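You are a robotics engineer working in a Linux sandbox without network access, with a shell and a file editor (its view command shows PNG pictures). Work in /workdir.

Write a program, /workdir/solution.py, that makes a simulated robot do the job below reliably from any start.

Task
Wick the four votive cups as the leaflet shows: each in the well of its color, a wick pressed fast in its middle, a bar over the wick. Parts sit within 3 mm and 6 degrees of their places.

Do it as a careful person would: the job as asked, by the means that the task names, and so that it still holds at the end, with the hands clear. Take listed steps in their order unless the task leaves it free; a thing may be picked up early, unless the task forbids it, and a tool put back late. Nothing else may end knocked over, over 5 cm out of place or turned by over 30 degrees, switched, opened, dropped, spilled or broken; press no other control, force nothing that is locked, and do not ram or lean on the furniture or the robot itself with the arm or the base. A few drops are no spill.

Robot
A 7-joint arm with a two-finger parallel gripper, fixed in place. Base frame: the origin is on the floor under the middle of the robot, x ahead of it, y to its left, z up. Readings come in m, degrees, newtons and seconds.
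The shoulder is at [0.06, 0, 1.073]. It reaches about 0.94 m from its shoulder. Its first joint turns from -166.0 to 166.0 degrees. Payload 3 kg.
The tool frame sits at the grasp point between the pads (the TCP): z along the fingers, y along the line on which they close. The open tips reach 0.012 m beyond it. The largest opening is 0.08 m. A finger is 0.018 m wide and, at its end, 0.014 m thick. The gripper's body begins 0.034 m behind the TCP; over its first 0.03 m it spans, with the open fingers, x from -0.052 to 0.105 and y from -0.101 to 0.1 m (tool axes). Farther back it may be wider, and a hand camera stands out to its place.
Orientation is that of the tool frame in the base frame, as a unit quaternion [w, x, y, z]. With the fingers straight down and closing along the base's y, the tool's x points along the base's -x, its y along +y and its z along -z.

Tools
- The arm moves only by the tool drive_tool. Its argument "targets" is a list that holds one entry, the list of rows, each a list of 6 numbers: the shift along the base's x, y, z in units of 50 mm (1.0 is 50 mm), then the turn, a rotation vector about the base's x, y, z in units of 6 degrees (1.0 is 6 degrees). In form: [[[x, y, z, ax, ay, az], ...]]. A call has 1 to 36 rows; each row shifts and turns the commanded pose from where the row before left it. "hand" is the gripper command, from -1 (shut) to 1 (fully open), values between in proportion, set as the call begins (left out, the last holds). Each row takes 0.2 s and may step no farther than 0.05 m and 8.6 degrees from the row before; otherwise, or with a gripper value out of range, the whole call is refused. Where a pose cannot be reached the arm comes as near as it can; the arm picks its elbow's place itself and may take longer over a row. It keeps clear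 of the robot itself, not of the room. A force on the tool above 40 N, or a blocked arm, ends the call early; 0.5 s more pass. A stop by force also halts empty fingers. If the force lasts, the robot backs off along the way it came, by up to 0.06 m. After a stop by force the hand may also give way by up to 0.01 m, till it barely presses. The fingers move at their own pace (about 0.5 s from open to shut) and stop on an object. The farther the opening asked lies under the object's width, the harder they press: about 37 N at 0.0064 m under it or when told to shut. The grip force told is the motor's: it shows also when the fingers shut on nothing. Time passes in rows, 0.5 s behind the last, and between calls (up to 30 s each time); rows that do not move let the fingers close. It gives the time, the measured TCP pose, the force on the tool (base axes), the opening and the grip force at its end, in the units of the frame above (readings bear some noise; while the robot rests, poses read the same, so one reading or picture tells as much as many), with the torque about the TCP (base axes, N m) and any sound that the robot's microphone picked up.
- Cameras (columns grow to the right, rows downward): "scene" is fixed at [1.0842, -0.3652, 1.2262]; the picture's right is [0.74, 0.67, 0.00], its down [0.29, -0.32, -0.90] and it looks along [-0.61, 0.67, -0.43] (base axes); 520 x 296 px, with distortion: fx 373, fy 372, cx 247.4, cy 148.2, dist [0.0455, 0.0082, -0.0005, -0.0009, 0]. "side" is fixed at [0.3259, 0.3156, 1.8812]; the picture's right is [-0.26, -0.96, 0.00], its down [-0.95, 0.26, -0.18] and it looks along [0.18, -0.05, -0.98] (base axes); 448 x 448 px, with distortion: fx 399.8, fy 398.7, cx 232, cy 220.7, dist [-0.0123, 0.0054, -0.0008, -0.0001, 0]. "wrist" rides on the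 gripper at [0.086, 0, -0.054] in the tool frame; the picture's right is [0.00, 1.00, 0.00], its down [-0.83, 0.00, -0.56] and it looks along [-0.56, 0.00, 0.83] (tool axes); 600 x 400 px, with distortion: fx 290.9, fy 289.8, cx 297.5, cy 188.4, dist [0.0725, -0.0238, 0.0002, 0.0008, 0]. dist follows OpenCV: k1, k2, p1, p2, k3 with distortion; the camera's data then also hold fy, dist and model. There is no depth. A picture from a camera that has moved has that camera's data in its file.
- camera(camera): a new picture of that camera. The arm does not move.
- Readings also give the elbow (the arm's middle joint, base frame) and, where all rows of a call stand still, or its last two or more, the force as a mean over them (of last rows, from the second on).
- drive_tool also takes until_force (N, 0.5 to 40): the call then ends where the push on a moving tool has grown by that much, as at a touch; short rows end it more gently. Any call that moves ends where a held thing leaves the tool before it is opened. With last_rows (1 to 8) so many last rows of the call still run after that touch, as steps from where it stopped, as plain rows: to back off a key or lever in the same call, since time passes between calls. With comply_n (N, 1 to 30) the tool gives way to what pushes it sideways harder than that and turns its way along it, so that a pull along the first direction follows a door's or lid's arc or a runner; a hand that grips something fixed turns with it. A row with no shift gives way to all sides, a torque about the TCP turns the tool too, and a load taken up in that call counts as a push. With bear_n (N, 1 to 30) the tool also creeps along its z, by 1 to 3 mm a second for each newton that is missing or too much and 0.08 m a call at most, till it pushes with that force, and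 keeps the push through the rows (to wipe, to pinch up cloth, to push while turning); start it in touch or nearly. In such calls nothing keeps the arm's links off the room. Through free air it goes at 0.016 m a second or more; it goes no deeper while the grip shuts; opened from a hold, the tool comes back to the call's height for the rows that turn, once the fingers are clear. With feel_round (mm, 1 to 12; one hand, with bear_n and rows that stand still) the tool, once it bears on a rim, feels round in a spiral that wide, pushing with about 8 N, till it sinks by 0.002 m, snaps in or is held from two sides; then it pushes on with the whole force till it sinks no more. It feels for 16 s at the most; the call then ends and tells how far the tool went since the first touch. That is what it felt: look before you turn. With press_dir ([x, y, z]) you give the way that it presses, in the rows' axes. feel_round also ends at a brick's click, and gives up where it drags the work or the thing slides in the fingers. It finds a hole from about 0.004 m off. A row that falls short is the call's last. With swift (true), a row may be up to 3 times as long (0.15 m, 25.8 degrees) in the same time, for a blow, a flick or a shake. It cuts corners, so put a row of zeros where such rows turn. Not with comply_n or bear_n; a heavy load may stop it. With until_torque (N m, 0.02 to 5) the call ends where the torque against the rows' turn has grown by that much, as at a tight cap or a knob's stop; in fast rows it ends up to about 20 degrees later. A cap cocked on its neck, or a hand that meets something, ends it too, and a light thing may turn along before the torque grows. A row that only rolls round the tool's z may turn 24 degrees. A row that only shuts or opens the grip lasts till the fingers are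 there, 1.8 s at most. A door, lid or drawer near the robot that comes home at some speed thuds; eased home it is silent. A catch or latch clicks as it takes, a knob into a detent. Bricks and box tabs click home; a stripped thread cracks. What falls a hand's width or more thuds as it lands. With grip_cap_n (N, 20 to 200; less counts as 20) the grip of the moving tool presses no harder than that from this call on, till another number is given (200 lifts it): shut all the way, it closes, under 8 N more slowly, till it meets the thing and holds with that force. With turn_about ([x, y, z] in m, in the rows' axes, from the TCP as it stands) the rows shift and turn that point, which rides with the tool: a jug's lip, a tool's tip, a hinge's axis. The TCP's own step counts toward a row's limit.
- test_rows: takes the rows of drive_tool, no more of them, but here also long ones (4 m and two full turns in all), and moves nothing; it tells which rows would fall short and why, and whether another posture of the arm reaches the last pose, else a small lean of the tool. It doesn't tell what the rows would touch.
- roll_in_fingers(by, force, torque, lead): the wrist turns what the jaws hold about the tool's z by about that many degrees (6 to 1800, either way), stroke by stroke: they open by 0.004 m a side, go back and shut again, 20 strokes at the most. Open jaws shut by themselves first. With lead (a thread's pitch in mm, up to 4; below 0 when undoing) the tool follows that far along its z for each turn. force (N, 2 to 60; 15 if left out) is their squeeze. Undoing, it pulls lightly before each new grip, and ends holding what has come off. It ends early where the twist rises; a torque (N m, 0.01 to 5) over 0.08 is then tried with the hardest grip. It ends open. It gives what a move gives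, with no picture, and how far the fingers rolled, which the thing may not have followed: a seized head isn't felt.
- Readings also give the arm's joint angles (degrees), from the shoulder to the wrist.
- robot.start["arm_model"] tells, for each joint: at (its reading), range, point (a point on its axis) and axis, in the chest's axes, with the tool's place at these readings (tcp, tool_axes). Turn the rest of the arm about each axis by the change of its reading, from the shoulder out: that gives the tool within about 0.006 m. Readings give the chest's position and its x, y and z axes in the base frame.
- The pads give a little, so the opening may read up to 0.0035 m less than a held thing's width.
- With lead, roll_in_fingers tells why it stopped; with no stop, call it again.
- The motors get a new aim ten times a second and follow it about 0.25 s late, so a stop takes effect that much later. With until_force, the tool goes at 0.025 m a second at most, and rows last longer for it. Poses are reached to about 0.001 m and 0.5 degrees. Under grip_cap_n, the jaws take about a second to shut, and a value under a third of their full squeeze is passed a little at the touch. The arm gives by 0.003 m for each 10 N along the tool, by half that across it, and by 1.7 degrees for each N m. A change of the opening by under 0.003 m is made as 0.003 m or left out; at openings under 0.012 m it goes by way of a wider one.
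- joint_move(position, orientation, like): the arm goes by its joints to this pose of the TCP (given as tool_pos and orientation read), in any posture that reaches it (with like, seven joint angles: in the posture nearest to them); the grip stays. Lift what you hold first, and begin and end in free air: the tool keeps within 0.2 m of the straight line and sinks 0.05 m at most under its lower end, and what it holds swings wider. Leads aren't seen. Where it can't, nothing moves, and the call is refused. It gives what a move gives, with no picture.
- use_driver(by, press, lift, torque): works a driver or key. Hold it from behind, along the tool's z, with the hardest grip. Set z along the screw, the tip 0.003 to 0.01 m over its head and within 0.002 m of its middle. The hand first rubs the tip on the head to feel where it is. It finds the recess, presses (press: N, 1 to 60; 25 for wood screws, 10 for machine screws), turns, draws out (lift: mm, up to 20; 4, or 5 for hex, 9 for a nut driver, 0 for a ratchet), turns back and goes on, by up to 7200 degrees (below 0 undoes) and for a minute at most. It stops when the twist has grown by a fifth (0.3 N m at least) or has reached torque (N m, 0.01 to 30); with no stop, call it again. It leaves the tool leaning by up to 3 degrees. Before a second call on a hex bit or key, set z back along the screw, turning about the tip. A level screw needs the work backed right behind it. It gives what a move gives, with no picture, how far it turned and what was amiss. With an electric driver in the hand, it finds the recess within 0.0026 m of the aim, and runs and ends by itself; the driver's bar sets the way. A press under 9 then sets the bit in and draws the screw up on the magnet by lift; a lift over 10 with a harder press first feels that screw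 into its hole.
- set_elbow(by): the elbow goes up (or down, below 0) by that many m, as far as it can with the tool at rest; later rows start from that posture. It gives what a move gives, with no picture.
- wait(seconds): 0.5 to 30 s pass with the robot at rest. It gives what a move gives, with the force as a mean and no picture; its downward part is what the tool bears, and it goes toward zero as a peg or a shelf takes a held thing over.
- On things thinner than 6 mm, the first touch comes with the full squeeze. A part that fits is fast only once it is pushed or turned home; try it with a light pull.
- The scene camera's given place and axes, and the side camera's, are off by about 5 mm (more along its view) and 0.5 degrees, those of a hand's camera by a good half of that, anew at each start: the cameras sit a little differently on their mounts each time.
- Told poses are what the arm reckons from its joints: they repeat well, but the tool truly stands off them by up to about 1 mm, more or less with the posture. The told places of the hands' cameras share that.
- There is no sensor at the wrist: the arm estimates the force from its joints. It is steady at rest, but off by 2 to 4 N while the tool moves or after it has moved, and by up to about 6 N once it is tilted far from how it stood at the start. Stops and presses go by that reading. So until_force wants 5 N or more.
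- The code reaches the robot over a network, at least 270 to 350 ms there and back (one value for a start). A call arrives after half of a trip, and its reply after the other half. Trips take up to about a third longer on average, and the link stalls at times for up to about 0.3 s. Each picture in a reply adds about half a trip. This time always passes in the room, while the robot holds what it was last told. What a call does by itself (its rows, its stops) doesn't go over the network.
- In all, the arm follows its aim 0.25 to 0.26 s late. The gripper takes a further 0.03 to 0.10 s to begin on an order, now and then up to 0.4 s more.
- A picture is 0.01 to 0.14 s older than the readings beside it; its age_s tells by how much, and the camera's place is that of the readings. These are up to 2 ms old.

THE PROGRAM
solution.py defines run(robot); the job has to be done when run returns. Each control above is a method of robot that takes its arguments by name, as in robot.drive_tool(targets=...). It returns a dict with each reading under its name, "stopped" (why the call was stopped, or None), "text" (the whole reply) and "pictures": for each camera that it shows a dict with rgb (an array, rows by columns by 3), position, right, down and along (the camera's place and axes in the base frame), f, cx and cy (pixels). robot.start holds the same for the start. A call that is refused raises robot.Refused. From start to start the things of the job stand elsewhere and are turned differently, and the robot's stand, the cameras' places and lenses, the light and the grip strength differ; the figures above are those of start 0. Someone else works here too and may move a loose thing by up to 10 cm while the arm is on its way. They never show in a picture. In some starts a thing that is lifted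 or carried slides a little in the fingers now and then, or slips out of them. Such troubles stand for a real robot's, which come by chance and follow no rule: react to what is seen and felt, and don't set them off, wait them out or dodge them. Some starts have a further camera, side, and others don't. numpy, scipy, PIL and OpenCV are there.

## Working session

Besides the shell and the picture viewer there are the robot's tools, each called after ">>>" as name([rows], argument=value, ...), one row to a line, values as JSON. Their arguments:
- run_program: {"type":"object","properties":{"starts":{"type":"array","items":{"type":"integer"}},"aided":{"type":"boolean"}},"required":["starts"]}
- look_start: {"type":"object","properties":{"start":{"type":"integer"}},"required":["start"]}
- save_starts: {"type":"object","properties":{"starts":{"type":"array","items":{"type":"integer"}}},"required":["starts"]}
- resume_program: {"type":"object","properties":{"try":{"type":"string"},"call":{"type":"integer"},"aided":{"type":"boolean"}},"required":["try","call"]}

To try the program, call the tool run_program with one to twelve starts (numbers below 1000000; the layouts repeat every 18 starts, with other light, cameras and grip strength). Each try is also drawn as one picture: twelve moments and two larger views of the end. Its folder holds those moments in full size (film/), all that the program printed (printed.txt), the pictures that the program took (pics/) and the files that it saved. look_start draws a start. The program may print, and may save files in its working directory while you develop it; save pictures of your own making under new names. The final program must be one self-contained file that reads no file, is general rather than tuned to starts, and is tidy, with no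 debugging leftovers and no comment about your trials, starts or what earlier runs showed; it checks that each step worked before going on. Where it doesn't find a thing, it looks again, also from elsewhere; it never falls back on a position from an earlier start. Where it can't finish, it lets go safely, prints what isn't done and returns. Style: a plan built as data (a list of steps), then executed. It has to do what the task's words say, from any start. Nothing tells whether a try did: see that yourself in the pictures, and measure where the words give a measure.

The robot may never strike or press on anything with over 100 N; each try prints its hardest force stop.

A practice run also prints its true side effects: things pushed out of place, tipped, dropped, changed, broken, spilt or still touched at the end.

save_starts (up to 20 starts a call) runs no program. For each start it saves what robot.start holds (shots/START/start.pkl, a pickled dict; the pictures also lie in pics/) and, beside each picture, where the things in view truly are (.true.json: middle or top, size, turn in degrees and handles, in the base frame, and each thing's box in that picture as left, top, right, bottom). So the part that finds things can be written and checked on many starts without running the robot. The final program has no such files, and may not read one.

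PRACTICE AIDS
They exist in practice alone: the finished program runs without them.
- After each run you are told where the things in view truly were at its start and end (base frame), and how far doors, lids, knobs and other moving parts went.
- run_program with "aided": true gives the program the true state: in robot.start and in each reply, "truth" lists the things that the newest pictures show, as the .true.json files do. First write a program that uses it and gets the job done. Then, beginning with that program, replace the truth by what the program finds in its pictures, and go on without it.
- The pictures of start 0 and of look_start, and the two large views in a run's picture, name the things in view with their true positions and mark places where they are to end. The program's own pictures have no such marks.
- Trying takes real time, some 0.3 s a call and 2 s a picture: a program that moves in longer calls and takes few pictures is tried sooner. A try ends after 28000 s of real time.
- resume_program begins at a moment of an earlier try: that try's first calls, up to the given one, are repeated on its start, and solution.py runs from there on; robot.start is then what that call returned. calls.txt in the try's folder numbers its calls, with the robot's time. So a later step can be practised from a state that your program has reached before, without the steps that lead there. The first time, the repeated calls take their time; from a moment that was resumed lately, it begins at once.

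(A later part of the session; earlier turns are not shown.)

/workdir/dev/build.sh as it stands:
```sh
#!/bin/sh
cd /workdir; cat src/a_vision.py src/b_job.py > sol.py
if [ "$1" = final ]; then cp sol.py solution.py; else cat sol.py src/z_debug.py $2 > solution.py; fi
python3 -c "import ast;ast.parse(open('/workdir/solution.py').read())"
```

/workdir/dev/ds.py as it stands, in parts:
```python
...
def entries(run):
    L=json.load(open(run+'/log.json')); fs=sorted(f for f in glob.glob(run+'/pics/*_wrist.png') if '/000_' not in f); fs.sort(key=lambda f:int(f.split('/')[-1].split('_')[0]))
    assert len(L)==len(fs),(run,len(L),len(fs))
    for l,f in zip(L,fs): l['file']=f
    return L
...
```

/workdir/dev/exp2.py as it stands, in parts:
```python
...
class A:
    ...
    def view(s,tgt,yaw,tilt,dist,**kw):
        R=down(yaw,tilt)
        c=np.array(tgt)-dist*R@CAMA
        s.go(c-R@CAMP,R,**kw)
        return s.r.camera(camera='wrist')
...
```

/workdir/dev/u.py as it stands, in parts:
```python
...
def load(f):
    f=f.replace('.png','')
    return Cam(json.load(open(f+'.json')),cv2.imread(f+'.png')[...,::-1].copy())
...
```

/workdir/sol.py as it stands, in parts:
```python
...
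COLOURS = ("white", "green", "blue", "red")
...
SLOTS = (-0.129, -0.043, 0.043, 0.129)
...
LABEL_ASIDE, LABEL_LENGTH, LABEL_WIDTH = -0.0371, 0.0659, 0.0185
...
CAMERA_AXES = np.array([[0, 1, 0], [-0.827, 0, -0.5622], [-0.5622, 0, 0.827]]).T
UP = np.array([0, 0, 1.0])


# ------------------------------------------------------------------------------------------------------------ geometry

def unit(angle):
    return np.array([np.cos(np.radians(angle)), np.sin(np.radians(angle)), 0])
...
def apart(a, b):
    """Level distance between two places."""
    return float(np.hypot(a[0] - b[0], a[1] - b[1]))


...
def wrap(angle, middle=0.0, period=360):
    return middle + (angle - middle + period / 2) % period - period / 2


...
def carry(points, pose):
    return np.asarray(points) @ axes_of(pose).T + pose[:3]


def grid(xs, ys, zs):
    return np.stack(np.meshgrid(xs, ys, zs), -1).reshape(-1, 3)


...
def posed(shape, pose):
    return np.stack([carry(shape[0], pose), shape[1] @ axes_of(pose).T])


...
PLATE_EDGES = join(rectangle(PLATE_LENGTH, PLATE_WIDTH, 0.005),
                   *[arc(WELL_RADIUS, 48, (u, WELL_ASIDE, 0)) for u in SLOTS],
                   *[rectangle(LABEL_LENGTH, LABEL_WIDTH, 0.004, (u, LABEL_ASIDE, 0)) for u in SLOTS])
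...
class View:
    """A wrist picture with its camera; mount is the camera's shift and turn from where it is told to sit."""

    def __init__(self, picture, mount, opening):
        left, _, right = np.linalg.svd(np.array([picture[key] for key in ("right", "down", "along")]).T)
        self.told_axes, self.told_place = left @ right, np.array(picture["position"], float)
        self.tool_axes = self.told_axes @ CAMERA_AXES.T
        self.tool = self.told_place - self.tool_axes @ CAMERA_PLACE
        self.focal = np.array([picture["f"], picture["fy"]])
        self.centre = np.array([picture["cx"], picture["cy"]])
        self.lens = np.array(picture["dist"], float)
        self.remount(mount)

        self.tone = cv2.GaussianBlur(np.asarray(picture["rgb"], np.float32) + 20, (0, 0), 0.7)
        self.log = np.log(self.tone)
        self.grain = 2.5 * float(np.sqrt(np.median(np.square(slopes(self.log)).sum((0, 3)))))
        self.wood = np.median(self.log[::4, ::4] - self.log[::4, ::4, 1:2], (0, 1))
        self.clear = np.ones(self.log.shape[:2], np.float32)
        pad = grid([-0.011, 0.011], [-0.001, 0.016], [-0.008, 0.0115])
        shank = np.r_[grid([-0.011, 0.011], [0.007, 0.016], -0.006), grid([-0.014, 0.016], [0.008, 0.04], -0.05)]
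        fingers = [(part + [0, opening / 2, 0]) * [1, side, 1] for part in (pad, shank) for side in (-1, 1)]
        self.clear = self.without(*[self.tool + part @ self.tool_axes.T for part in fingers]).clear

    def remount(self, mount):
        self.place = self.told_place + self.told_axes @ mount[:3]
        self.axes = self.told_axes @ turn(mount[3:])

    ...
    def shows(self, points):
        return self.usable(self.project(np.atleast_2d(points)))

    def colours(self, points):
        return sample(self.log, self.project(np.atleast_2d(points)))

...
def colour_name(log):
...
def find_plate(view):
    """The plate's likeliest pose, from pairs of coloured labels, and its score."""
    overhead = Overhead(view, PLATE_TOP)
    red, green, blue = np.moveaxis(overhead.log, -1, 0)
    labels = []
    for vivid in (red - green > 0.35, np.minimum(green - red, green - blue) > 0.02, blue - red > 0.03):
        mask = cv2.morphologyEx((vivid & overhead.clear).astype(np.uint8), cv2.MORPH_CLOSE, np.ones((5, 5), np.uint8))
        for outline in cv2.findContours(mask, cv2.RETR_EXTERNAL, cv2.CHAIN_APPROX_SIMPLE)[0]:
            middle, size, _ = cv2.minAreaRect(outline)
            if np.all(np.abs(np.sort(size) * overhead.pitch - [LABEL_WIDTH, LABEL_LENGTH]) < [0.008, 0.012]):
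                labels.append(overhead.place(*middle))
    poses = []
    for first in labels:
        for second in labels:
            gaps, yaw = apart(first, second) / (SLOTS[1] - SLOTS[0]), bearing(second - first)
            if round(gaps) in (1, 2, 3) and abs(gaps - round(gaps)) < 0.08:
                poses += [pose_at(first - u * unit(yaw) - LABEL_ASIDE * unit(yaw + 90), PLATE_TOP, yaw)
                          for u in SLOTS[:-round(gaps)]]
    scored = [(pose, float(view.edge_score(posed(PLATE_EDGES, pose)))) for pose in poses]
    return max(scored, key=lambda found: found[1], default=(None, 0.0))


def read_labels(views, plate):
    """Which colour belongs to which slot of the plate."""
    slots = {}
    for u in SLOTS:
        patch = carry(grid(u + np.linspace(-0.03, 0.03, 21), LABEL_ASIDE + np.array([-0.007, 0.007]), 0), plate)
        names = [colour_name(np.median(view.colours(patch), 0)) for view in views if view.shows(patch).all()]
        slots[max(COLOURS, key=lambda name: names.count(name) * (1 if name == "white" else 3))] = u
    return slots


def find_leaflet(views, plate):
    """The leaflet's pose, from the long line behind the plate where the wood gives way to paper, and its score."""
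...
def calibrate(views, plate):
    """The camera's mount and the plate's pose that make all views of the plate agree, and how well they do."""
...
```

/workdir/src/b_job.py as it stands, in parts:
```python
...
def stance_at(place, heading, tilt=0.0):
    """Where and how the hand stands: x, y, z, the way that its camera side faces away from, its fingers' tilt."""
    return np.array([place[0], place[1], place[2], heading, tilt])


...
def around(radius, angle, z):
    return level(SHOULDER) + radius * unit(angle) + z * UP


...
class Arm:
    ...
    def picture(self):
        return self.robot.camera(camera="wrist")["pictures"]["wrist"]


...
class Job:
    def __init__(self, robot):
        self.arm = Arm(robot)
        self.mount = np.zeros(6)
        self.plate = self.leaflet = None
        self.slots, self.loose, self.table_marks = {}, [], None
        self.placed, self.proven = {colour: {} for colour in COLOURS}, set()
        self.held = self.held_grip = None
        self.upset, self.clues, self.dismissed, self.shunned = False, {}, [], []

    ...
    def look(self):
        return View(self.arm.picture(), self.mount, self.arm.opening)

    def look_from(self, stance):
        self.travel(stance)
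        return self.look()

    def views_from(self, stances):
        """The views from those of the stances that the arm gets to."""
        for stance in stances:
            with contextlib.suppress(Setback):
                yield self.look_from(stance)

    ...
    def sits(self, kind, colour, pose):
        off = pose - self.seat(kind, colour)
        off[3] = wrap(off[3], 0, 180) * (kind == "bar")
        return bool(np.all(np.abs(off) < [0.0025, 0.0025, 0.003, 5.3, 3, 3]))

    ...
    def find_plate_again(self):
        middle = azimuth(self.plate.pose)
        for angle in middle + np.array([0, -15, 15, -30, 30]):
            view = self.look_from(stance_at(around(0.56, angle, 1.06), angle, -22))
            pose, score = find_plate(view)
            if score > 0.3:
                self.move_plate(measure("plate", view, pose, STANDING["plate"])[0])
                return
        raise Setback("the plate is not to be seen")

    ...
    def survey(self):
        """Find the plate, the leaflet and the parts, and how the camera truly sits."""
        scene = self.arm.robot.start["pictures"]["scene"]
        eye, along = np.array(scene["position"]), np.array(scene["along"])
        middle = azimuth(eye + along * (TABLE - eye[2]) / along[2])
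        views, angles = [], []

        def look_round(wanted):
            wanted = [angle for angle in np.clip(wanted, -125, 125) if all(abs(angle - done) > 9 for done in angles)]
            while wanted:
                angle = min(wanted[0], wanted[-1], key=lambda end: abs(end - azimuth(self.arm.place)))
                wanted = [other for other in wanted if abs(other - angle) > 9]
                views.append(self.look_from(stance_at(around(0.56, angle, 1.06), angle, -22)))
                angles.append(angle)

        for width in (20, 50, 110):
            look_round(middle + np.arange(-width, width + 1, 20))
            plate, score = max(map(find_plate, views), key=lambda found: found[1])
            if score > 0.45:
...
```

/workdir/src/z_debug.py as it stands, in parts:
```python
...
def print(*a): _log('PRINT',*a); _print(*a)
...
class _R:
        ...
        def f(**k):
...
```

```bash
cd /workdir; python3 - <<'E'
p='src/a_vision.py'; s=open(p).read()
def rep(a,b):
    global s
    assert s.count(a)==1,(a,s.count(a)); s=s.replace(a,b)
rep('''    """A wrist picture with its camera; mount is the camera's shift and turn from where it is told to sit."""

    def __init__(self, picture, mount, opening):
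''','''    """A wrist picture with its camera.

    mount is the camera's shift and turn from where it is told to sit, cast the shade that the picture is to be rid of.
    """

    def __init__(self, picture, mount, opening, cast):
''')
rep('''cv2.GaussianBlur(np.asarray(picture["rgb"], np.float32) + 20, (0, 0), 0.7)''','''cv2.GaussianBlur(np.float32(picture["rgb"] / np.exp(cast) + 20), (0, 0), 0.7)''')
rep('''UP = np.array([0, 0, 1.0])
''','''UP = np.array([0, 0, 1.0])

# A shade is the logarithm of red, green and blue over green.
WOOD_SHADE = np.array([0.11, 0, -0.18])
LABEL_SHADES = {"white": (0.02, 0, -0.05), "green": (-0.16, 0, -0.27), "blue": (-0.12, 0, 0.15), "red": (0.45, 0, -0.1)}
''')
rep('''    for vivid in (red - green > 0.35, np.minimum(green - red, green - blue) > 0.02, blue - red > 0.03):
        mask = cv2.morphologyEx((vivid & overhead.clear).astype(np.uint8), cv2.MORPH_CLOSE, np.ones((5, 5), np.uint8))
''','''    tints = (red - green) / 2 - 0.1, np.minimum(green - red, green - blue), blue - red
    for tint, least in itertools.product(tints, (0.02, 0.06, 0.1)):
        mask = cv2.morphologyEx(np.uint8((tint > least) & overhead.clear), cv2.MORPH_CLOSE, np.ones((5, 5), np.uint8))
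''')
rep('''        names = [colour_name(np.median(view.colours(patch), 0)) for view in views if view.shows(patch).all()]
        slots[max(COLOURS, key=lambda name: names.count(name) * (1 if name == "white" else 3))] = u
''','''        seen = np.concatenate([view.colours(patch)[view.shows(patch)] for view in views])
        shade = np.median(seen - seen[:, 1:2], 0)
        slots[min(COLOURS, key=lambda name: np.linalg.norm(shade - LABEL_SHADES[name]))] = u
''')
open(p,'w').write(s)
p='src/b_job.py'; s=open(p).read()
rep("        self.mount = np.zeros(6)\n","        self.mount, self.cast = np.zeros(6), np.zeros(3)\n")
rep("View(self.arm.picture(), self.mount, self.arm.opening)","View(self.arm.picture(), self.mount, self.arm.opening, self.cast)")
rep('''        """Find the plate, the leaflet and the parts, and how the camera truly sits."""''','''        """Find the plate, the leaflet and the parts, how the camera truly sits and what colour cast it has."""''')
rep('''        views, angles = [], []

        def look_round(wanted):''','''        views, angles = [], []

        def view_at(angle):
            return self.look_from(stance_at(around(0.56, angle, 1.06), angle, -22))

        def look_round(wanted):''')
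rep('''                views.append(self.look_from(stance_at(around(0.56, angle, 1.06), angle, -22)))
                angles.append(angle)

''','''                views.append(view_at(angle))
                angles.append(angle)

        self.cast = self.cast + view_at(middle).wood - WOOD_SHADE
''')
# one helper for the high view, shared with find_plate_again
rep('''        def view_at(angle):
            return self.look_from(stance_at(around(0.56, angle, 1.06), angle, -22))

''','')
s=s.replace("view_at(","self.overview(")
rep("            view = self.look_from(stance_at(around(0.56, angle, 1.06), angle, -22))\n","            view = self.overview(angle)\n")
rep('''    def views_from(self, stances):''','''    def overview(self, angle):
        return self.look_from(stance_at(around(0.56, angle, 1.06), angle, -22))

    def views_from(self, stances):''')
open(p,'w').write(s)
E
sh dev/build.sh final
cat > dev/t69.py <<'E'
import sys,glob,json,pickle,numpy as np
sys.path[:0]=['.','dev']; import ds,sol
from sol import *
from multiprocessing import Pool
def one(r):
    d=r['d']; E=[e for e in ds.entries(d) if e['n']<=20]; P=[ds.picture(e['file']) for e in E]; z=np.zeros(6)
    cast=View(P[1],z,E[1]['opening'],np.zeros(3)).wood-WOOD_SHADE
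    V=[View(p,z.copy(),e['opening'],cast) for p,e in zip(P,E)]
    c=r['plate']; high=[v for v,e in zip(V,E) if abs(e['tool_pos'][2]-1.06)<0.003]
    fp=[find_plate(v) for v in high]; whole=[bool(v.shows(posed(PLATE_EDGES,c)[0]).mean()>0.8) for v in high]
    ok=[(round(s,2) if q is not None and apart(q,c)<0.02 else -round(s,2)) for q,s in fp]
    plate,score=max(fp[:3],key=lambda f:f[1])
    if score<0.45: plate,_=max(fp,key=lambda f:f[1])
    leaf,ls=find_leaflet(high,plate)
    try: mount=np.array(json.load(open(d+'/mount.json')))
    except Exception: mount,plate,q=calibrate([v for v in V if v.shows(posed(PLATE_EDGES,plate)[0]).mean()>0.5],plate); c=plate; print(d,q,mount,plate)
    for v in V: v.remount(mount)
    if abs(wrap(plate[3]-c[3]))>10: print(d,'SENSE',plate,c)
    M=[]
    for u,name in zip(SLOTS,COLOURS):
        patch=carry(grid(u+np.linspace(-0.03,0.03,21),LABEL_ASIDE+np.array([-0.007,0.007]),0),c)
        seen=np.concatenate([v.colours(patch)[v.shows(patch)] for v in V]); sh=np.median(seen-seen[:,1:2],0)
        D={n:np.linalg.norm(sh-LABEL_SHADES[n]) for n in COLOURS}; own=D.pop(name); M.append(min(D.values())-own)
    return dict(d=d,ok=ok,whole=whole,score=score,ls=ls,M=M,slots=read_labels(V,c))
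if __name__=='__main__':
    with Pool(2) as P: R=P.map(one,pickle.load(open('dev/colours.pkl','rb')))
    pickle.dump(R,open('dev/colours3.pkl','wb')); np.set_printoptions(precision=2,suppress=True)
    pc=lambda a:np.percentile(a,[0,1,5,50,100],axis=0).T
    print('first three',pc([r['score'] for r in R])); print('whole views',pc([o for r in R for o,w in zip(r['ok'],r['whole']) if w])); print('false',min(o for r in R for o in r['ok']))
    print('leaflet',pc([r['ls'] for r in R])); print('label margins\n',pc([r['M'] for r in R])); print('bad slots',[r['d'] for r in R if r['slots']!=dict(zip(COLOURS,SLOTS))])
    for r in R:
        if '313' in r['d'] or '323' in r['d'] or r['score']<0.55 or r['ls']<0.65: print(r['d'],r['ok'],r['whole'],round(r['ls'],2),np.array(r['M']))
E
time python3 dev/t69.py
```

```text
runs/062_start313 0.9230189640691576 [-1.72820009e-05  2.63765385e-03 -3.54331104e-03 -2.47197075e-01
 -2.42244413e-02  1.59874318e-02] [  0.51118801   0.42692849   0.76       -45.24554589   0.
   0.        ]
first three [0.   0.   0.61 0.77 0.87]
whole views [0.   0.07 0.55 0.71 0.87]
false -0.46
leaflet [0.68 0.85 0.89 0.96 1.  ]
label margins
 [[0.12 0.13 0.17 0.23 0.24]
 [0.1  0.14 0.19 0.28 0.28]
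 [0.08 0.1  0.14 0.23 0.24]
 [0.22 0.22 0.3  0.43 0.43]]
bad slots []
runs/043_start129 [0.52, 0.46, -0.0, 0.54, 0.29, -0.0] [False, False, False, True, False, False] 0.98 [0.22 0.27 0.23 0.43]
runs/054_start147 [-0.0, -0.0, -0.0, -0.0, -0.0, -0.0, 0.47, 0.72, -0.0, -0.0] [False, False, False, False, False, False, True, True, False, False] 0.99 [0.2  0.28 0.23 0.38]
runs/056_start219 [-0.0, -0.0, -0.0, -0.0, -0.0, -0.0, 0.53, 0.61, -0.0, 0.25] [True, False, False, False, False, False, False, False, True, False] 0.99 [0.21 0.27 0.24 0.43]
runs/059_start255 [-0.0, -0.0, -0.0, -0.0, -0.0, -0.0, -0.0, 0.71, -0.0, -0.0] [False, False, False, False, False, False, True, True, False, False] 0.98 [0.22 0.24 0.22 0.43]
runs/062_start313 [0.49, 0.79, 0.75, 0.32, 0.72, 0.78, 0.74, -0.0, -0.0, -0.0] [False, True, True, False, True, True, True, False, False, False] 0.99 [0.24 0.23 0.21 0.41]
runs/062_start323 [0.68, 0.38, -0.0, 0.68, 0.45, -0.0] [True, False, False, True, False, False] 0.9 [0.23 0.28 0.17 0.24]
real	1m5.207s
user	1m56.399s
sys	0m9.668s
```

```bash
cd /workdir && awk 'length>120' solution.py | wc -l && wc -l solution.py && cat dev/build.sh && sed -n 1,420p solution.py
```

```text
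0
1763 solution.py
#!/bin/sh
cd /workdir; cat src/a_vision.py src/b_job.py > sol.py
if [ "$1" = final ]; then cp sol.py solution.py; else cat sol.py src/z_debug.py $2 > solution.py; fi
python3 -c "import ast;ast.parse(open('/workdir/solution.py').read())"
"""Wick four votive cups: seat each cup in the well of its colour, press a wick fast in it, lay a bar over the wick.

All things are found in the wrist camera's pictures, by matching their outlines. Lengths are in m, angles in degrees.
A pose is [x, y, z, yaw, lean about x, lean about y] of a cup's rim, a wick's foot, a bar's top, the plate's top or the
leaflet's foot. A shape is a pair of arrays: points on an outline and the outline's direction at each of them.
"""
import contextlib
import copy
import functools
import itertools
from dataclasses import dataclass, replace

import cv2
import numpy as np
from scipy.optimize import least_squares
from scipy.spatial import Delaunay
from scipy.spatial.transform import Rotation

# ---------------------------------------------------------------------------------------------------------- dimensions

COLOURS = ("white", "green", "blue", "red")
TABLE = 0.74
PLATE_LENGTH, PLATE_WIDTH, PLATE_TOP = 0.35, 0.11, TABLE + 0.02
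SLOTS = (-0.129, -0.043, 0.043, 0.129)
WELL_ASIDE, WELL_RADIUS, WELL_FLOOR = 0.012, 0.0288, PLATE_TOP - 0.008
LABEL_ASIDE, LABEL_LENGTH, LABEL_WIDTH = -0.0371, 0.0659, 0.0185
CUP_RADIUS, CUP_BORE, CUP_BASE, CUP_HEIGHT, CUP_FLOOR, CUP_FLANK = 0.028, 0.025, 0.026, 0.052, 0.006, 0.0485
WICK_HEIGHT, WICK_WIDTH, TAB_RADIUS = 0.075, 0.0024, 0.01
BAR_LENGTH, BAR_WIDTH, BAR_HEIGHT, BAR_BODY, HOLE_RADIUS = 0.074, 0.016, 0.014, 0.009, 0.002
PLUG_ROOT, PLUG_END, FUNNEL_RADIUS = 0.046, 0.043, 0.005
LEAFLET_WIDTH, LEAFLET_RISE = 0.42, np.array([0, 0.135, 0.265])
SEATED_RIM = WELL_FLOOR + CUP_HEIGHT
ON_TABLE = {"cup": TABLE + CUP_HEIGHT, "wick": TABLE, "bar": TABLE + BAR_HEIGHT}
IN_PLACE = {"cup": SEATED_RIM, "wick": WELL_FLOOR + CUP_FLOOR, "bar": SEATED_RIM + BAR_BODY}
MIDDLE = {"cup": -CUP_HEIGHT / 2, "wick": WICK_HEIGHT / 2, "bar": -BAR_HEIGHT / 2}
RESTING_LEANS = {"cup": (0, 90), "wick": (0, 97), "bar": (0, 90, 180)}
LEANS = {"cup": (0, 20, 35, 50, 70, 90), "wick": (0, 25, 38, 65, 75, 86, 97, 110), "bar": (0, 90, 180)}

SHOULDER = np.array([0.06, 0, 1.073])
CAMERA_PLACE = np.array([0.0862, 0, -0.0536])
CAMERA_AXES = np.array([[0, 1, 0], [-0.827, 0, -0.5622], [-0.5622, 0, 0.827]]).T
UP = np.array([0, 0, 1.0])

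# A shade is the logarithm of red, green and blue over green.
WOOD_SHADE = np.array([0.11, 0, -0.18])
LABEL_SHADES = {"white": (0.02, 0, -0.05), "green": (-0.16, 0, -0.27), "blue": (-0.12, 0, 0.15), "red": (0.45, 0, -0.1)}


# ------------------------------------------------------------------------------------------------------------ geometry

def unit(angle):
    return np.array([np.cos(np.radians(angle)), np.sin(np.radians(angle)), 0])


def bearing(vector):
    return float(np.degrees(np.arctan2(vector[1], vector[0])))


def apart(a, b):
    """Level distance between two places."""
    return float(np.hypot(a[0] - b[0], a[1] - b[1]))


def level(vector):
    return np.array([vector[0], vector[1], 0])


def wrap(angle, middle=0.0, period=360):
    return middle + (angle - middle + period / 2) % period - period / 2


def turn(vector):
    return Rotation.from_rotvec(vector, degrees=True).as_matrix()


def pose_at(place, z, yaw=0.0):
    return np.array([place[0], place[1], z, yaw, 0, 0])


def axes_of(pose):
    return Rotation.from_euler("ZYX", [pose[3], pose[5], pose[4]], degrees=True).as_matrix()


def carry(points, pose):
    return np.asarray(points) @ axes_of(pose).T + pose[:3]


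def grid(xs, ys, zs):
    return np.stack(np.meshgrid(xs, ys, zs), -1).reshape(-1, 3)


def arc(radius, count, centre=(0, 0, 0), middle=0, half=180):
    angles = np.radians(middle + half * ((2 * np.arange(count) + 1) / count - 1))
    cos, sin = np.cos(angles), np.sin(angles)
    return np.stack([radius * np.c_[cos, sin, 0 * cos] + centre, np.c_[-sin, cos, 0 * cos]])


def line(start, end, count):
    start, span = np.array(start, float), np.subtract(end, start)
    share = (np.arange(count)[:, None] + 0.5) / count
    return np.stack([start + share * span, span / np.linalg.norm(span) + 0 * share])


def join(*shapes):
    return np.concatenate(shapes, 1)


def polygon(corners, step):
    return join(*[line(a, b, round(np.linalg.norm(b - a) / step)) for a, b in zip(corners, np.roll(corners, -1, 0))])


def rectangle(length, width, step, centre=(0, 0, 0)):
    corners = np.array([(-1, -1, 0), (1, -1, 0), (1, 1, 0), (-1, 1, 0)])
    return polygon(corners * [length / 2, width / 2, 0] + centre, step)


def posed(shape, pose):
    return np.stack([carry(shape[0], pose), shape[1] @ axes_of(pose).T])


def shifted(shape, offsets):
    """The shape once for each offset."""
    return np.stack(np.broadcast_arrays(shape[0] + offsets[..., None, :], shape[1]))


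PLATE_EDGES = join(rectangle(PLATE_LENGTH, PLATE_WIDTH, 0.005),
                   *[arc(WELL_RADIUS, 48, (u, WELL_ASIDE, 0)) for u in SLOTS],
                   *[rectangle(LABEL_LENGTH, LABEL_WIDTH, 0.004, (u, LABEL_ASIDE, 0)) for u in SLOTS])
RIM_EDGES = join(arc(CUP_RADIUS - 0.00015, 72), arc(CUP_BORE, 72))
TAB_EDGE = arc(TAB_RADIUS - 0.0002, 32, (0, 0, 0.001))
ROD = line([0, 0, 0.016], [0, 0, WICK_HEIGHT - 0.002], 32)
ROD_END = line([0, 0, WICK_HEIGHT - 0.016], [0, 0, WICK_HEIGHT - 0.002], 12)
BAR_TOP = rectangle(BAR_LENGTH, BAR_WIDTH, 0.002)
BAR_PROFILE = np.array([(BAR_LENGTH / 2, BAR_WIDTH / 2, 0), (BAR_LENGTH / 2, BAR_WIDTH / 2, -BAR_BODY),
                        (PLUG_ROOT / 2, BAR_WIDTH / 2, -BAR_BODY), (PLUG_END / 2, BAR_WIDTH / 2, -BAR_HEIGHT)])
BAR_FACES = [join(BAR_TOP, arc(HOLE_RADIUS, 16)),
             polygon(np.r_[BAR_PROFILE, BAR_PROFILE[::-1] * [-1, 1, 1]], 0.002),
             join(rectangle(PLUG_END, BAR_WIDTH, 0.002, -BAR_HEIGHT * UP), arc(FUNNEL_RADIUS, 32, -BAR_HEIGHT * UP),
                  shifted(BAR_TOP[:, np.abs(BAR_TOP[0, :, 0]) > PLUG_ROOT / 2 + 0.003], -BAR_BODY * UP))]
LEAFLET_EDGES = join(line([-LEAFLET_WIDTH / 2, 0, 0], [LEAFLET_WIDTH / 2, 0, 0], 42),
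                     *[line([x, 0, 0], [x, 0, 0] + LEAFLET_RISE / 2, 15)
                       for x in (-LEAFLET_WIDTH / 2, LEAFLET_WIDTH / 2)])

SURFACES = {
    "cup": np.concatenate([arc(CUP_RADIUS, 24, (0, 0, z))[0] for z in np.linspace(-CUP_HEIGHT, 0, 4)]),
    "wick": np.r_[grid(0, 0, np.linspace(0, WICK_HEIGHT, 11)), TAB_EDGE[0, ::4]],
    "bar": np.r_[grid(np.linspace(-0.5, 0.5, 13) * BAR_LENGTH, [-BAR_WIDTH / 2, BAR_WIDTH / 2], [-BAR_BODY, 0]),
                 grid([-PLUG_END / 2, PLUG_END / 2], [-BAR_WIDTH / 2, BAR_WIDTH / 2], -BAR_HEIGHT)],
    "plate": grid(np.linspace(-0.5, 0.5, 36) * PLATE_LENGTH, np.linspace(-0.5, 0.5, 7) * PLATE_WIDTH, 0),
    "leaflet": np.concatenate([grid(np.linspace(-0.5, 0.5, 29) * LEAFLET_WIDTH, 0, 0) + share * LEAFLET_RISE
                               for share in np.linspace(0, 1, 21)]),
}


def resting(kind, place, floor, yaw, lean, pitch=0.0):
    """The pose of a part that touches a level floor, with its middle over the place."""
    pose = np.array([0, 0, 0, yaw, lean, pitch], float)
    pose[:3] = level(place - carry(MIDDLE[kind] * UP, pose)) + (floor - carry(SURFACES[kind], pose)[:, 2].min()) * UP
    return pose


# ------------------------------------------------------------------------------------------------------------ pictures

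def sample(image, pixels, border=cv2.BORDER_REPLICATE):
    """The image's values at an array of pixel places."""
    rows = np.ascontiguousarray(pixels, np.float32).reshape(-1, pixels.shape[-2], 2)
    values = cv2.remap(image, rows, None, cv2.INTER_LINEAR, borderMode=border)
    return values.reshape(pixels.shape[:-1] + image.shape[2:])


def slopes(image):
    return cv2.Sobel(image, -1, 1, 0, scale=1 / 8), cv2.Sobel(image, -1, 0, 1, scale=1 / 8)


class View:
    """A wrist picture with its camera.

    mount is the camera's shift and turn from where it is told to sit, cast the shade that the picture is to be rid of.
    """

    def __init__(self, picture, mount, opening, cast):
        left, _, right = np.linalg.svd(np.array([picture[key] for key in ("right", "down", "along")]).T)
        self.told_axes, self.told_place = left @ right, np.array(picture["position"], float)
        self.tool_axes = self.told_axes @ CAMERA_AXES.T
        self.tool = self.told_place - self.tool_axes @ CAMERA_PLACE
        self.focal = np.array([picture["f"], picture["fy"]])
        self.centre = np.array([picture["cx"], picture["cy"]])
        self.lens = np.array(picture["dist"], float)
        self.remount(mount)

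        self.tone = cv2.GaussianBlur(np.float32(picture["rgb"] / np.exp(cast) + 20), (0, 0), 0.7)
        self.log = np.log(self.tone)
        self.grain = 2.5 * float(np.sqrt(np.median(np.square(slopes(self.log)).sum((0, 3)))))
        self.wood = np.median(self.log[::4, ::4] - self.log[::4, ::4, 1:2], (0, 1))
        self.clear = np.ones(self.log.shape[:2], np.float32)
        pad = grid([-0.011, 0.011], [-0.001, 0.016], [-0.008, 0.0115])
        shank = np.r_[grid([-0.011, 0.011], [0.007, 0.016], -0.006), grid([-0.014, 0.016], [0.008, 0.04], -0.05)]
        fingers = [(part + [0, opening / 2, 0]) * [1, side, 1] for part in (pad, shank) for side in (-1, 1)]
        self.clear = self.without(*[self.tool + part @ self.tool_axes.T for part in fingers]).clear

    def remount(self, mount):
        self.place = self.told_place + self.told_axes @ mount[:3]
        self.axes = self.told_axes @ turn(mount[3:])

    def unmasked(self):
        view = copy.copy(self)
        view.clear = np.ones_like(self.clear)
        return view

    def without(self, *bodies):
        """The same view with whatever these convex bodies cover left out."""
        view = copy.copy(self)
        view.clear = self.clear.copy()
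        for body in bodies:
            body = body[(body - self.place) @ self.axes[:, 2] > 0.01]
            if len(body) > 2:
                hull = cv2.convexHull(self.project(body).round().astype(np.int32))
                cv2.fillConvexPoly(view.clear, hull, 0)
                cv2.polylines(view.clear, [hull], True, 0, 5)
        return view

    def project(self, points):
        local = (points - self.place) @ self.axes
        depth = np.maximum(local[..., 2], 1e-3)
        x, y = np.clip(local[..., 0] / depth, -1.5, 1.5), np.clip(local[..., 1] / depth, -1.2, 1.2)
        k1, k2, p1, p2, k3 = self.lens
        r = x * x + y * y
        gain = 1 + r * (k1 + r * (k2 + r * k3))
        bent = [x * gain + 2 * p1 * x * y + p2 * (r + 2 * x * x), y * gain + p1 * (r + 2 * y * y) + 2 * p2 * x * y]
        return np.stack(bent, -1) * self.focal + self.centre

    def pixel(self, points):
        """The size of a pixel at these points."""
        return np.linalg.norm(points - self.place, axis=-1) / self.focal[0]

    def usable(self, pixels):
        return sample(self.clear, pixels, cv2.BORDER_CONSTANT) > 0.99

    def shows(self, points):
        return self.usable(self.project(np.atleast_2d(points)))

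    def colours(self, points):
        return sample(self.log, self.project(np.atleast_2d(points)))

    def across(self, shape):
        """The shape's pixels, and the unit steps across it there."""
        pixels = self.project(shape[0])
        ahead = self.project(shape[0] + 1e-4 * shape[1]) - pixels
        return pixels, ahead[..., ::-1] * [1, -1] / (np.linalg.norm(ahead, axis=-1, keepdims=True) + 1e-12)

    def edge_score(self, shape):
        """How much of the shape lies along edges of the picture, up to 1."""
        pixels, normal = self.across(shape)
        over, along = (np.square(sample(self.log, pixels + step) - sample(self.log, pixels - step)).sum(-1) / 2
                       for step in (0.7 * normal, 0.7 * normal[..., ::-1] * [1, -1]))
        return np.mean((over - along) / (over + along + self.grain ** 2) * self.usable(pixels), -1)

    def rod_score(self, shape):
        """How much of the shape lies along a thin stripe, up to 1."""
        pixels, normal = self.across(shape)
        step = (WICK_WIDTH / 2 / self.pixel(shape[0]) + 1.5)[..., None] * normal
        middle, left, right = (sample(self.log, pixels + side * step) for side in (0, -1, 1))
        power = np.maximum((left - middle) * (right - middle), 0).sum(-1)
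        return np.mean(power / (power + self.grain ** 2) * self.usable(pixels), -1)

    def seek(self, shape, reach, width):
        """For each point the step across the shape to the nearest clear edge (or stripe that wide), and its weight."""
        pixels, normal = self.across(shape)
        steps = np.arange(-reach - 0.5, reach + 0.6, 0.5)
        ways = pixels[:, None] + steps[:, None] * normal[:, None]

        def contrast(aside):
            near, far = (sample(self.tone, ways + ((aside + more) * normal)[:, None]) for more in (-0.6, 0.6))
            return np.linalg.norm(far - near, axis=-1)

        half = np.maximum(width / 2 / self.pixel(shape[0]), 0.9)[:, None]
        strength = np.sqrt(contrast(half) * contrast(-half)) if width else contrast(0)
        peak = (strength[:, 1:-1] >= strength[:, :-2]) & (strength[:, 1:-1] >= strength[:, 2:])
        best = np.argmax(peak * strength[:, 1:-1] * np.exp(-(steps[1:-1] / reach) ** 2), 1)
        each = np.arange(len(best))
        before, top, after = (strength[each, best + i] for i in range(3))
        found, usable = peak[each, best], self.usable(pixels)
        shift = steps[best + 1] + found * 0.25 * (before - after) / np.minimum(before - 2 * top + after, -1e-9)
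        noise = 0.7 * self.grain * sample(self.tone, pixels).mean(-1)
        return pixels, normal, shift, found * usable * top ** 2 / (top ** 2 + noise ** 2), usable


class Overhead:
    """A view redrawn as from straight above, true to scale for things at the height z."""

    def __init__(self, view, z):
        height = view.place[2] - z
        self.pitch = height / view.focal[0]
        spread = np.array(view.clear.shape[::-1]) / 2 / view.focal
        rays = grid([-spread[0], 0, spread[0]], [-spread[1], 0, spread[1]], 1) @ view.axes.T
        corners = view.place + height * np.clip(rays / np.maximum(-rays[:, 2:], 0.1), -1.5, 1.5)
        self.origin = np.array([*corners.min(0)[:2], z])
        xs, ys = (np.arange(self.origin[i], corners[:, i].max(), self.pitch) for i in (0, 1))
        pixels = view.project(np.stack(np.broadcast_arrays(xs, ys[:, None], z), -1))
        self.log, self.clear, self.grain = sample(view.log, pixels), view.usable(pixels), view.grain

    def place(self, column, row):
        return self.origin + self.pitch * np.array([column, row, 0])

    def index(self, place):
        return tuple(np.round((place - self.origin)[1::-1] / self.pitch).astype(int))

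    def blur(self, image, size):
        return cv2.GaussianBlur(image, (0, 0), size / self.pitch)

    def match(self, shape):
        """The edge score of a level shape, for every place."""
        gx, gy = slopes(self.log)
        weight = self.clear / ((gx * gx + gy * gy).sum(-1) + self.grain ** 2)
        columns, rows = np.round(shape[0, :, :2] / self.pitch).astype(int).T
        half = max(np.abs(columns).max(), np.abs(rows).max())
        double = 2 * np.arctan2(shape[1, :, 0], -shape[1, :, 1])
        score = 0
        for field, part in ((gx * gx - gy * gy, np.cos(double)), (2 * gx * gy, np.sin(double))):
            kernel = np.zeros((2 * half + 1, 2 * half + 1), np.float32)
            np.add.at(kernel, (rows + half, columns + half), part / len(part))
            score = score + cv2.filter2D(field.sum(-1) * weight, -1, kernel, borderType=cv2.BORDER_CONSTANT)
        return score

    def strips(self, tint, length, width):
        """For every place, how clearly a strip of this size outdoes both its sides in the tint, and its yaw."""
        image = self.blur(self.log @ np.float32(tint), max(width / 8, 0.3 * self.pitch))
        pixels = np.stack(np.meshgrid(*map(np.arange, image.shape[::-1])), -1)
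        half, yaws, scores = int(length / 2 / self.pitch), np.arange(0, 180, 6), []
        for yaw in yaws:
            aside = (0.8 * width / self.pitch + 1) * unit(yaw + 90)[:2]
            rise = image - np.maximum(sample(image, pixels + aside), sample(image, pixels - aside))
            columns, rows = np.round(np.outer(unit(yaw)[:2], np.arange(-half, half + 1))).astype(int) + half
            kernel = np.zeros((2 * half + 1, 2 * half + 1), np.float32)
            np.add.at(kernel, (rows, columns), 1 / len(rows))
            scores.append(cv2.filter2D(rise / (np.abs(rise) + 0.1) * self.clear, -1, kernel))
        return np.max(scores, 0), yaws[np.argmax(scores, 0)]

    def peaks(self, score, least, spacing, most):
        size = 2 * int(spacing / self.pitch) + 1
        tops = (score >= cv2.dilate(score, np.ones((size, size), np.uint8))) & (score > least) & self.clear
        found = sorted(zip(*np.nonzero(tops)), key=lambda at: -score[at])[:most]
        return [(self.place(column, row), float(score[row, column])) for row, column in found]


CLOSE_REACHES = (3, 2, 1.5, 1.5, 1.5)


def fit(model, guess, spread, reaches=CLOSE_REACHES):
    """Pull a model onto the pictures' edges; model(values) lists (view, shape, stripe width or 0).

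    spread tells how far each value is likely to be off. Gives the values and the share of the outline that fits.
    """
    spread, change = np.array(spread, float), np.zeros(len(guess))
    identity = np.eye(len(guess))
    for reach in reaches:
        found = [view.seek(shape, reach, width) for view, shape, width in model(guess + change * spread)]
        pixels, normal, shift, weight, usable = (np.concatenate(parts) for parts in zip(*found))
        rates = np.zeros((len(pixels), len(guess)))
        for i in np.nonzero(spread)[0]:
            moved = [view.project(shape[0]) for view, shape, _ in model(guess + (change + identity[i] / 1e3) * spread)]
            rates[:, i] = ((np.concatenate(moved) - pixels) * normal).sum(-1) * 1e3
        step = np.zeros(len(guess))
        for _ in range(6):
            trust = weight / (1 + ((shift - rates @ step) / (0.3 * reach)) ** 2) ** 2
            step = np.linalg.solve(rates.T @ (rates * trust[:, None]) + identity, rates.T @ (trust * shift) - change)
        change += step
    fitting = np.sum(weight * (np.abs(shift - rates @ step) < 0.8))
    return guess + change * spread, float(fitting / max(usable.sum(), 0.3 * len(usable)))


# ------------------------------------------------------------------------------------------------------ finding things

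@dataclass(eq=False)
class Part:
    kind: str
    pose: np.ndarray
    score: float = 1.0
    colour: str = None
    seen_from: float = np.inf
    misses: int = 0
    doubtful: bool = False

    def surface(self):
        return carry(SURFACES[self.kind], self.pose)

    @property
    def middle(self):
        return carry(MIDDLE.get(self.kind, 0) * UP, self.pose)

    @property
    def floor(self):
        return float(self.surface()[:, 2].min())

    @property
    def lean(self):
        return min(LEANS[self.kind], key=lambda lean: abs(lean - self.pose[4]))

    @property
    def pitched(self):
        return self.kind == "bar" and abs(self.pose[5]) > 7

    @property
    def standing(self):
        return not self.lean and not self.pitched and self.floor < TABLE + 0.005


def colour_name(log):
    red, green, blue = log
    if red - green > 0.45 and green - blue < 0.45:
        return "red"
    if green - red > 0.05 and green - blue > 0.2:
        return "green"
    if blue - red > 0.12:
        return "blue"
    if abs(red - green) < 0.25 and green - blue < 0.38:
        return "white"
    return None
```

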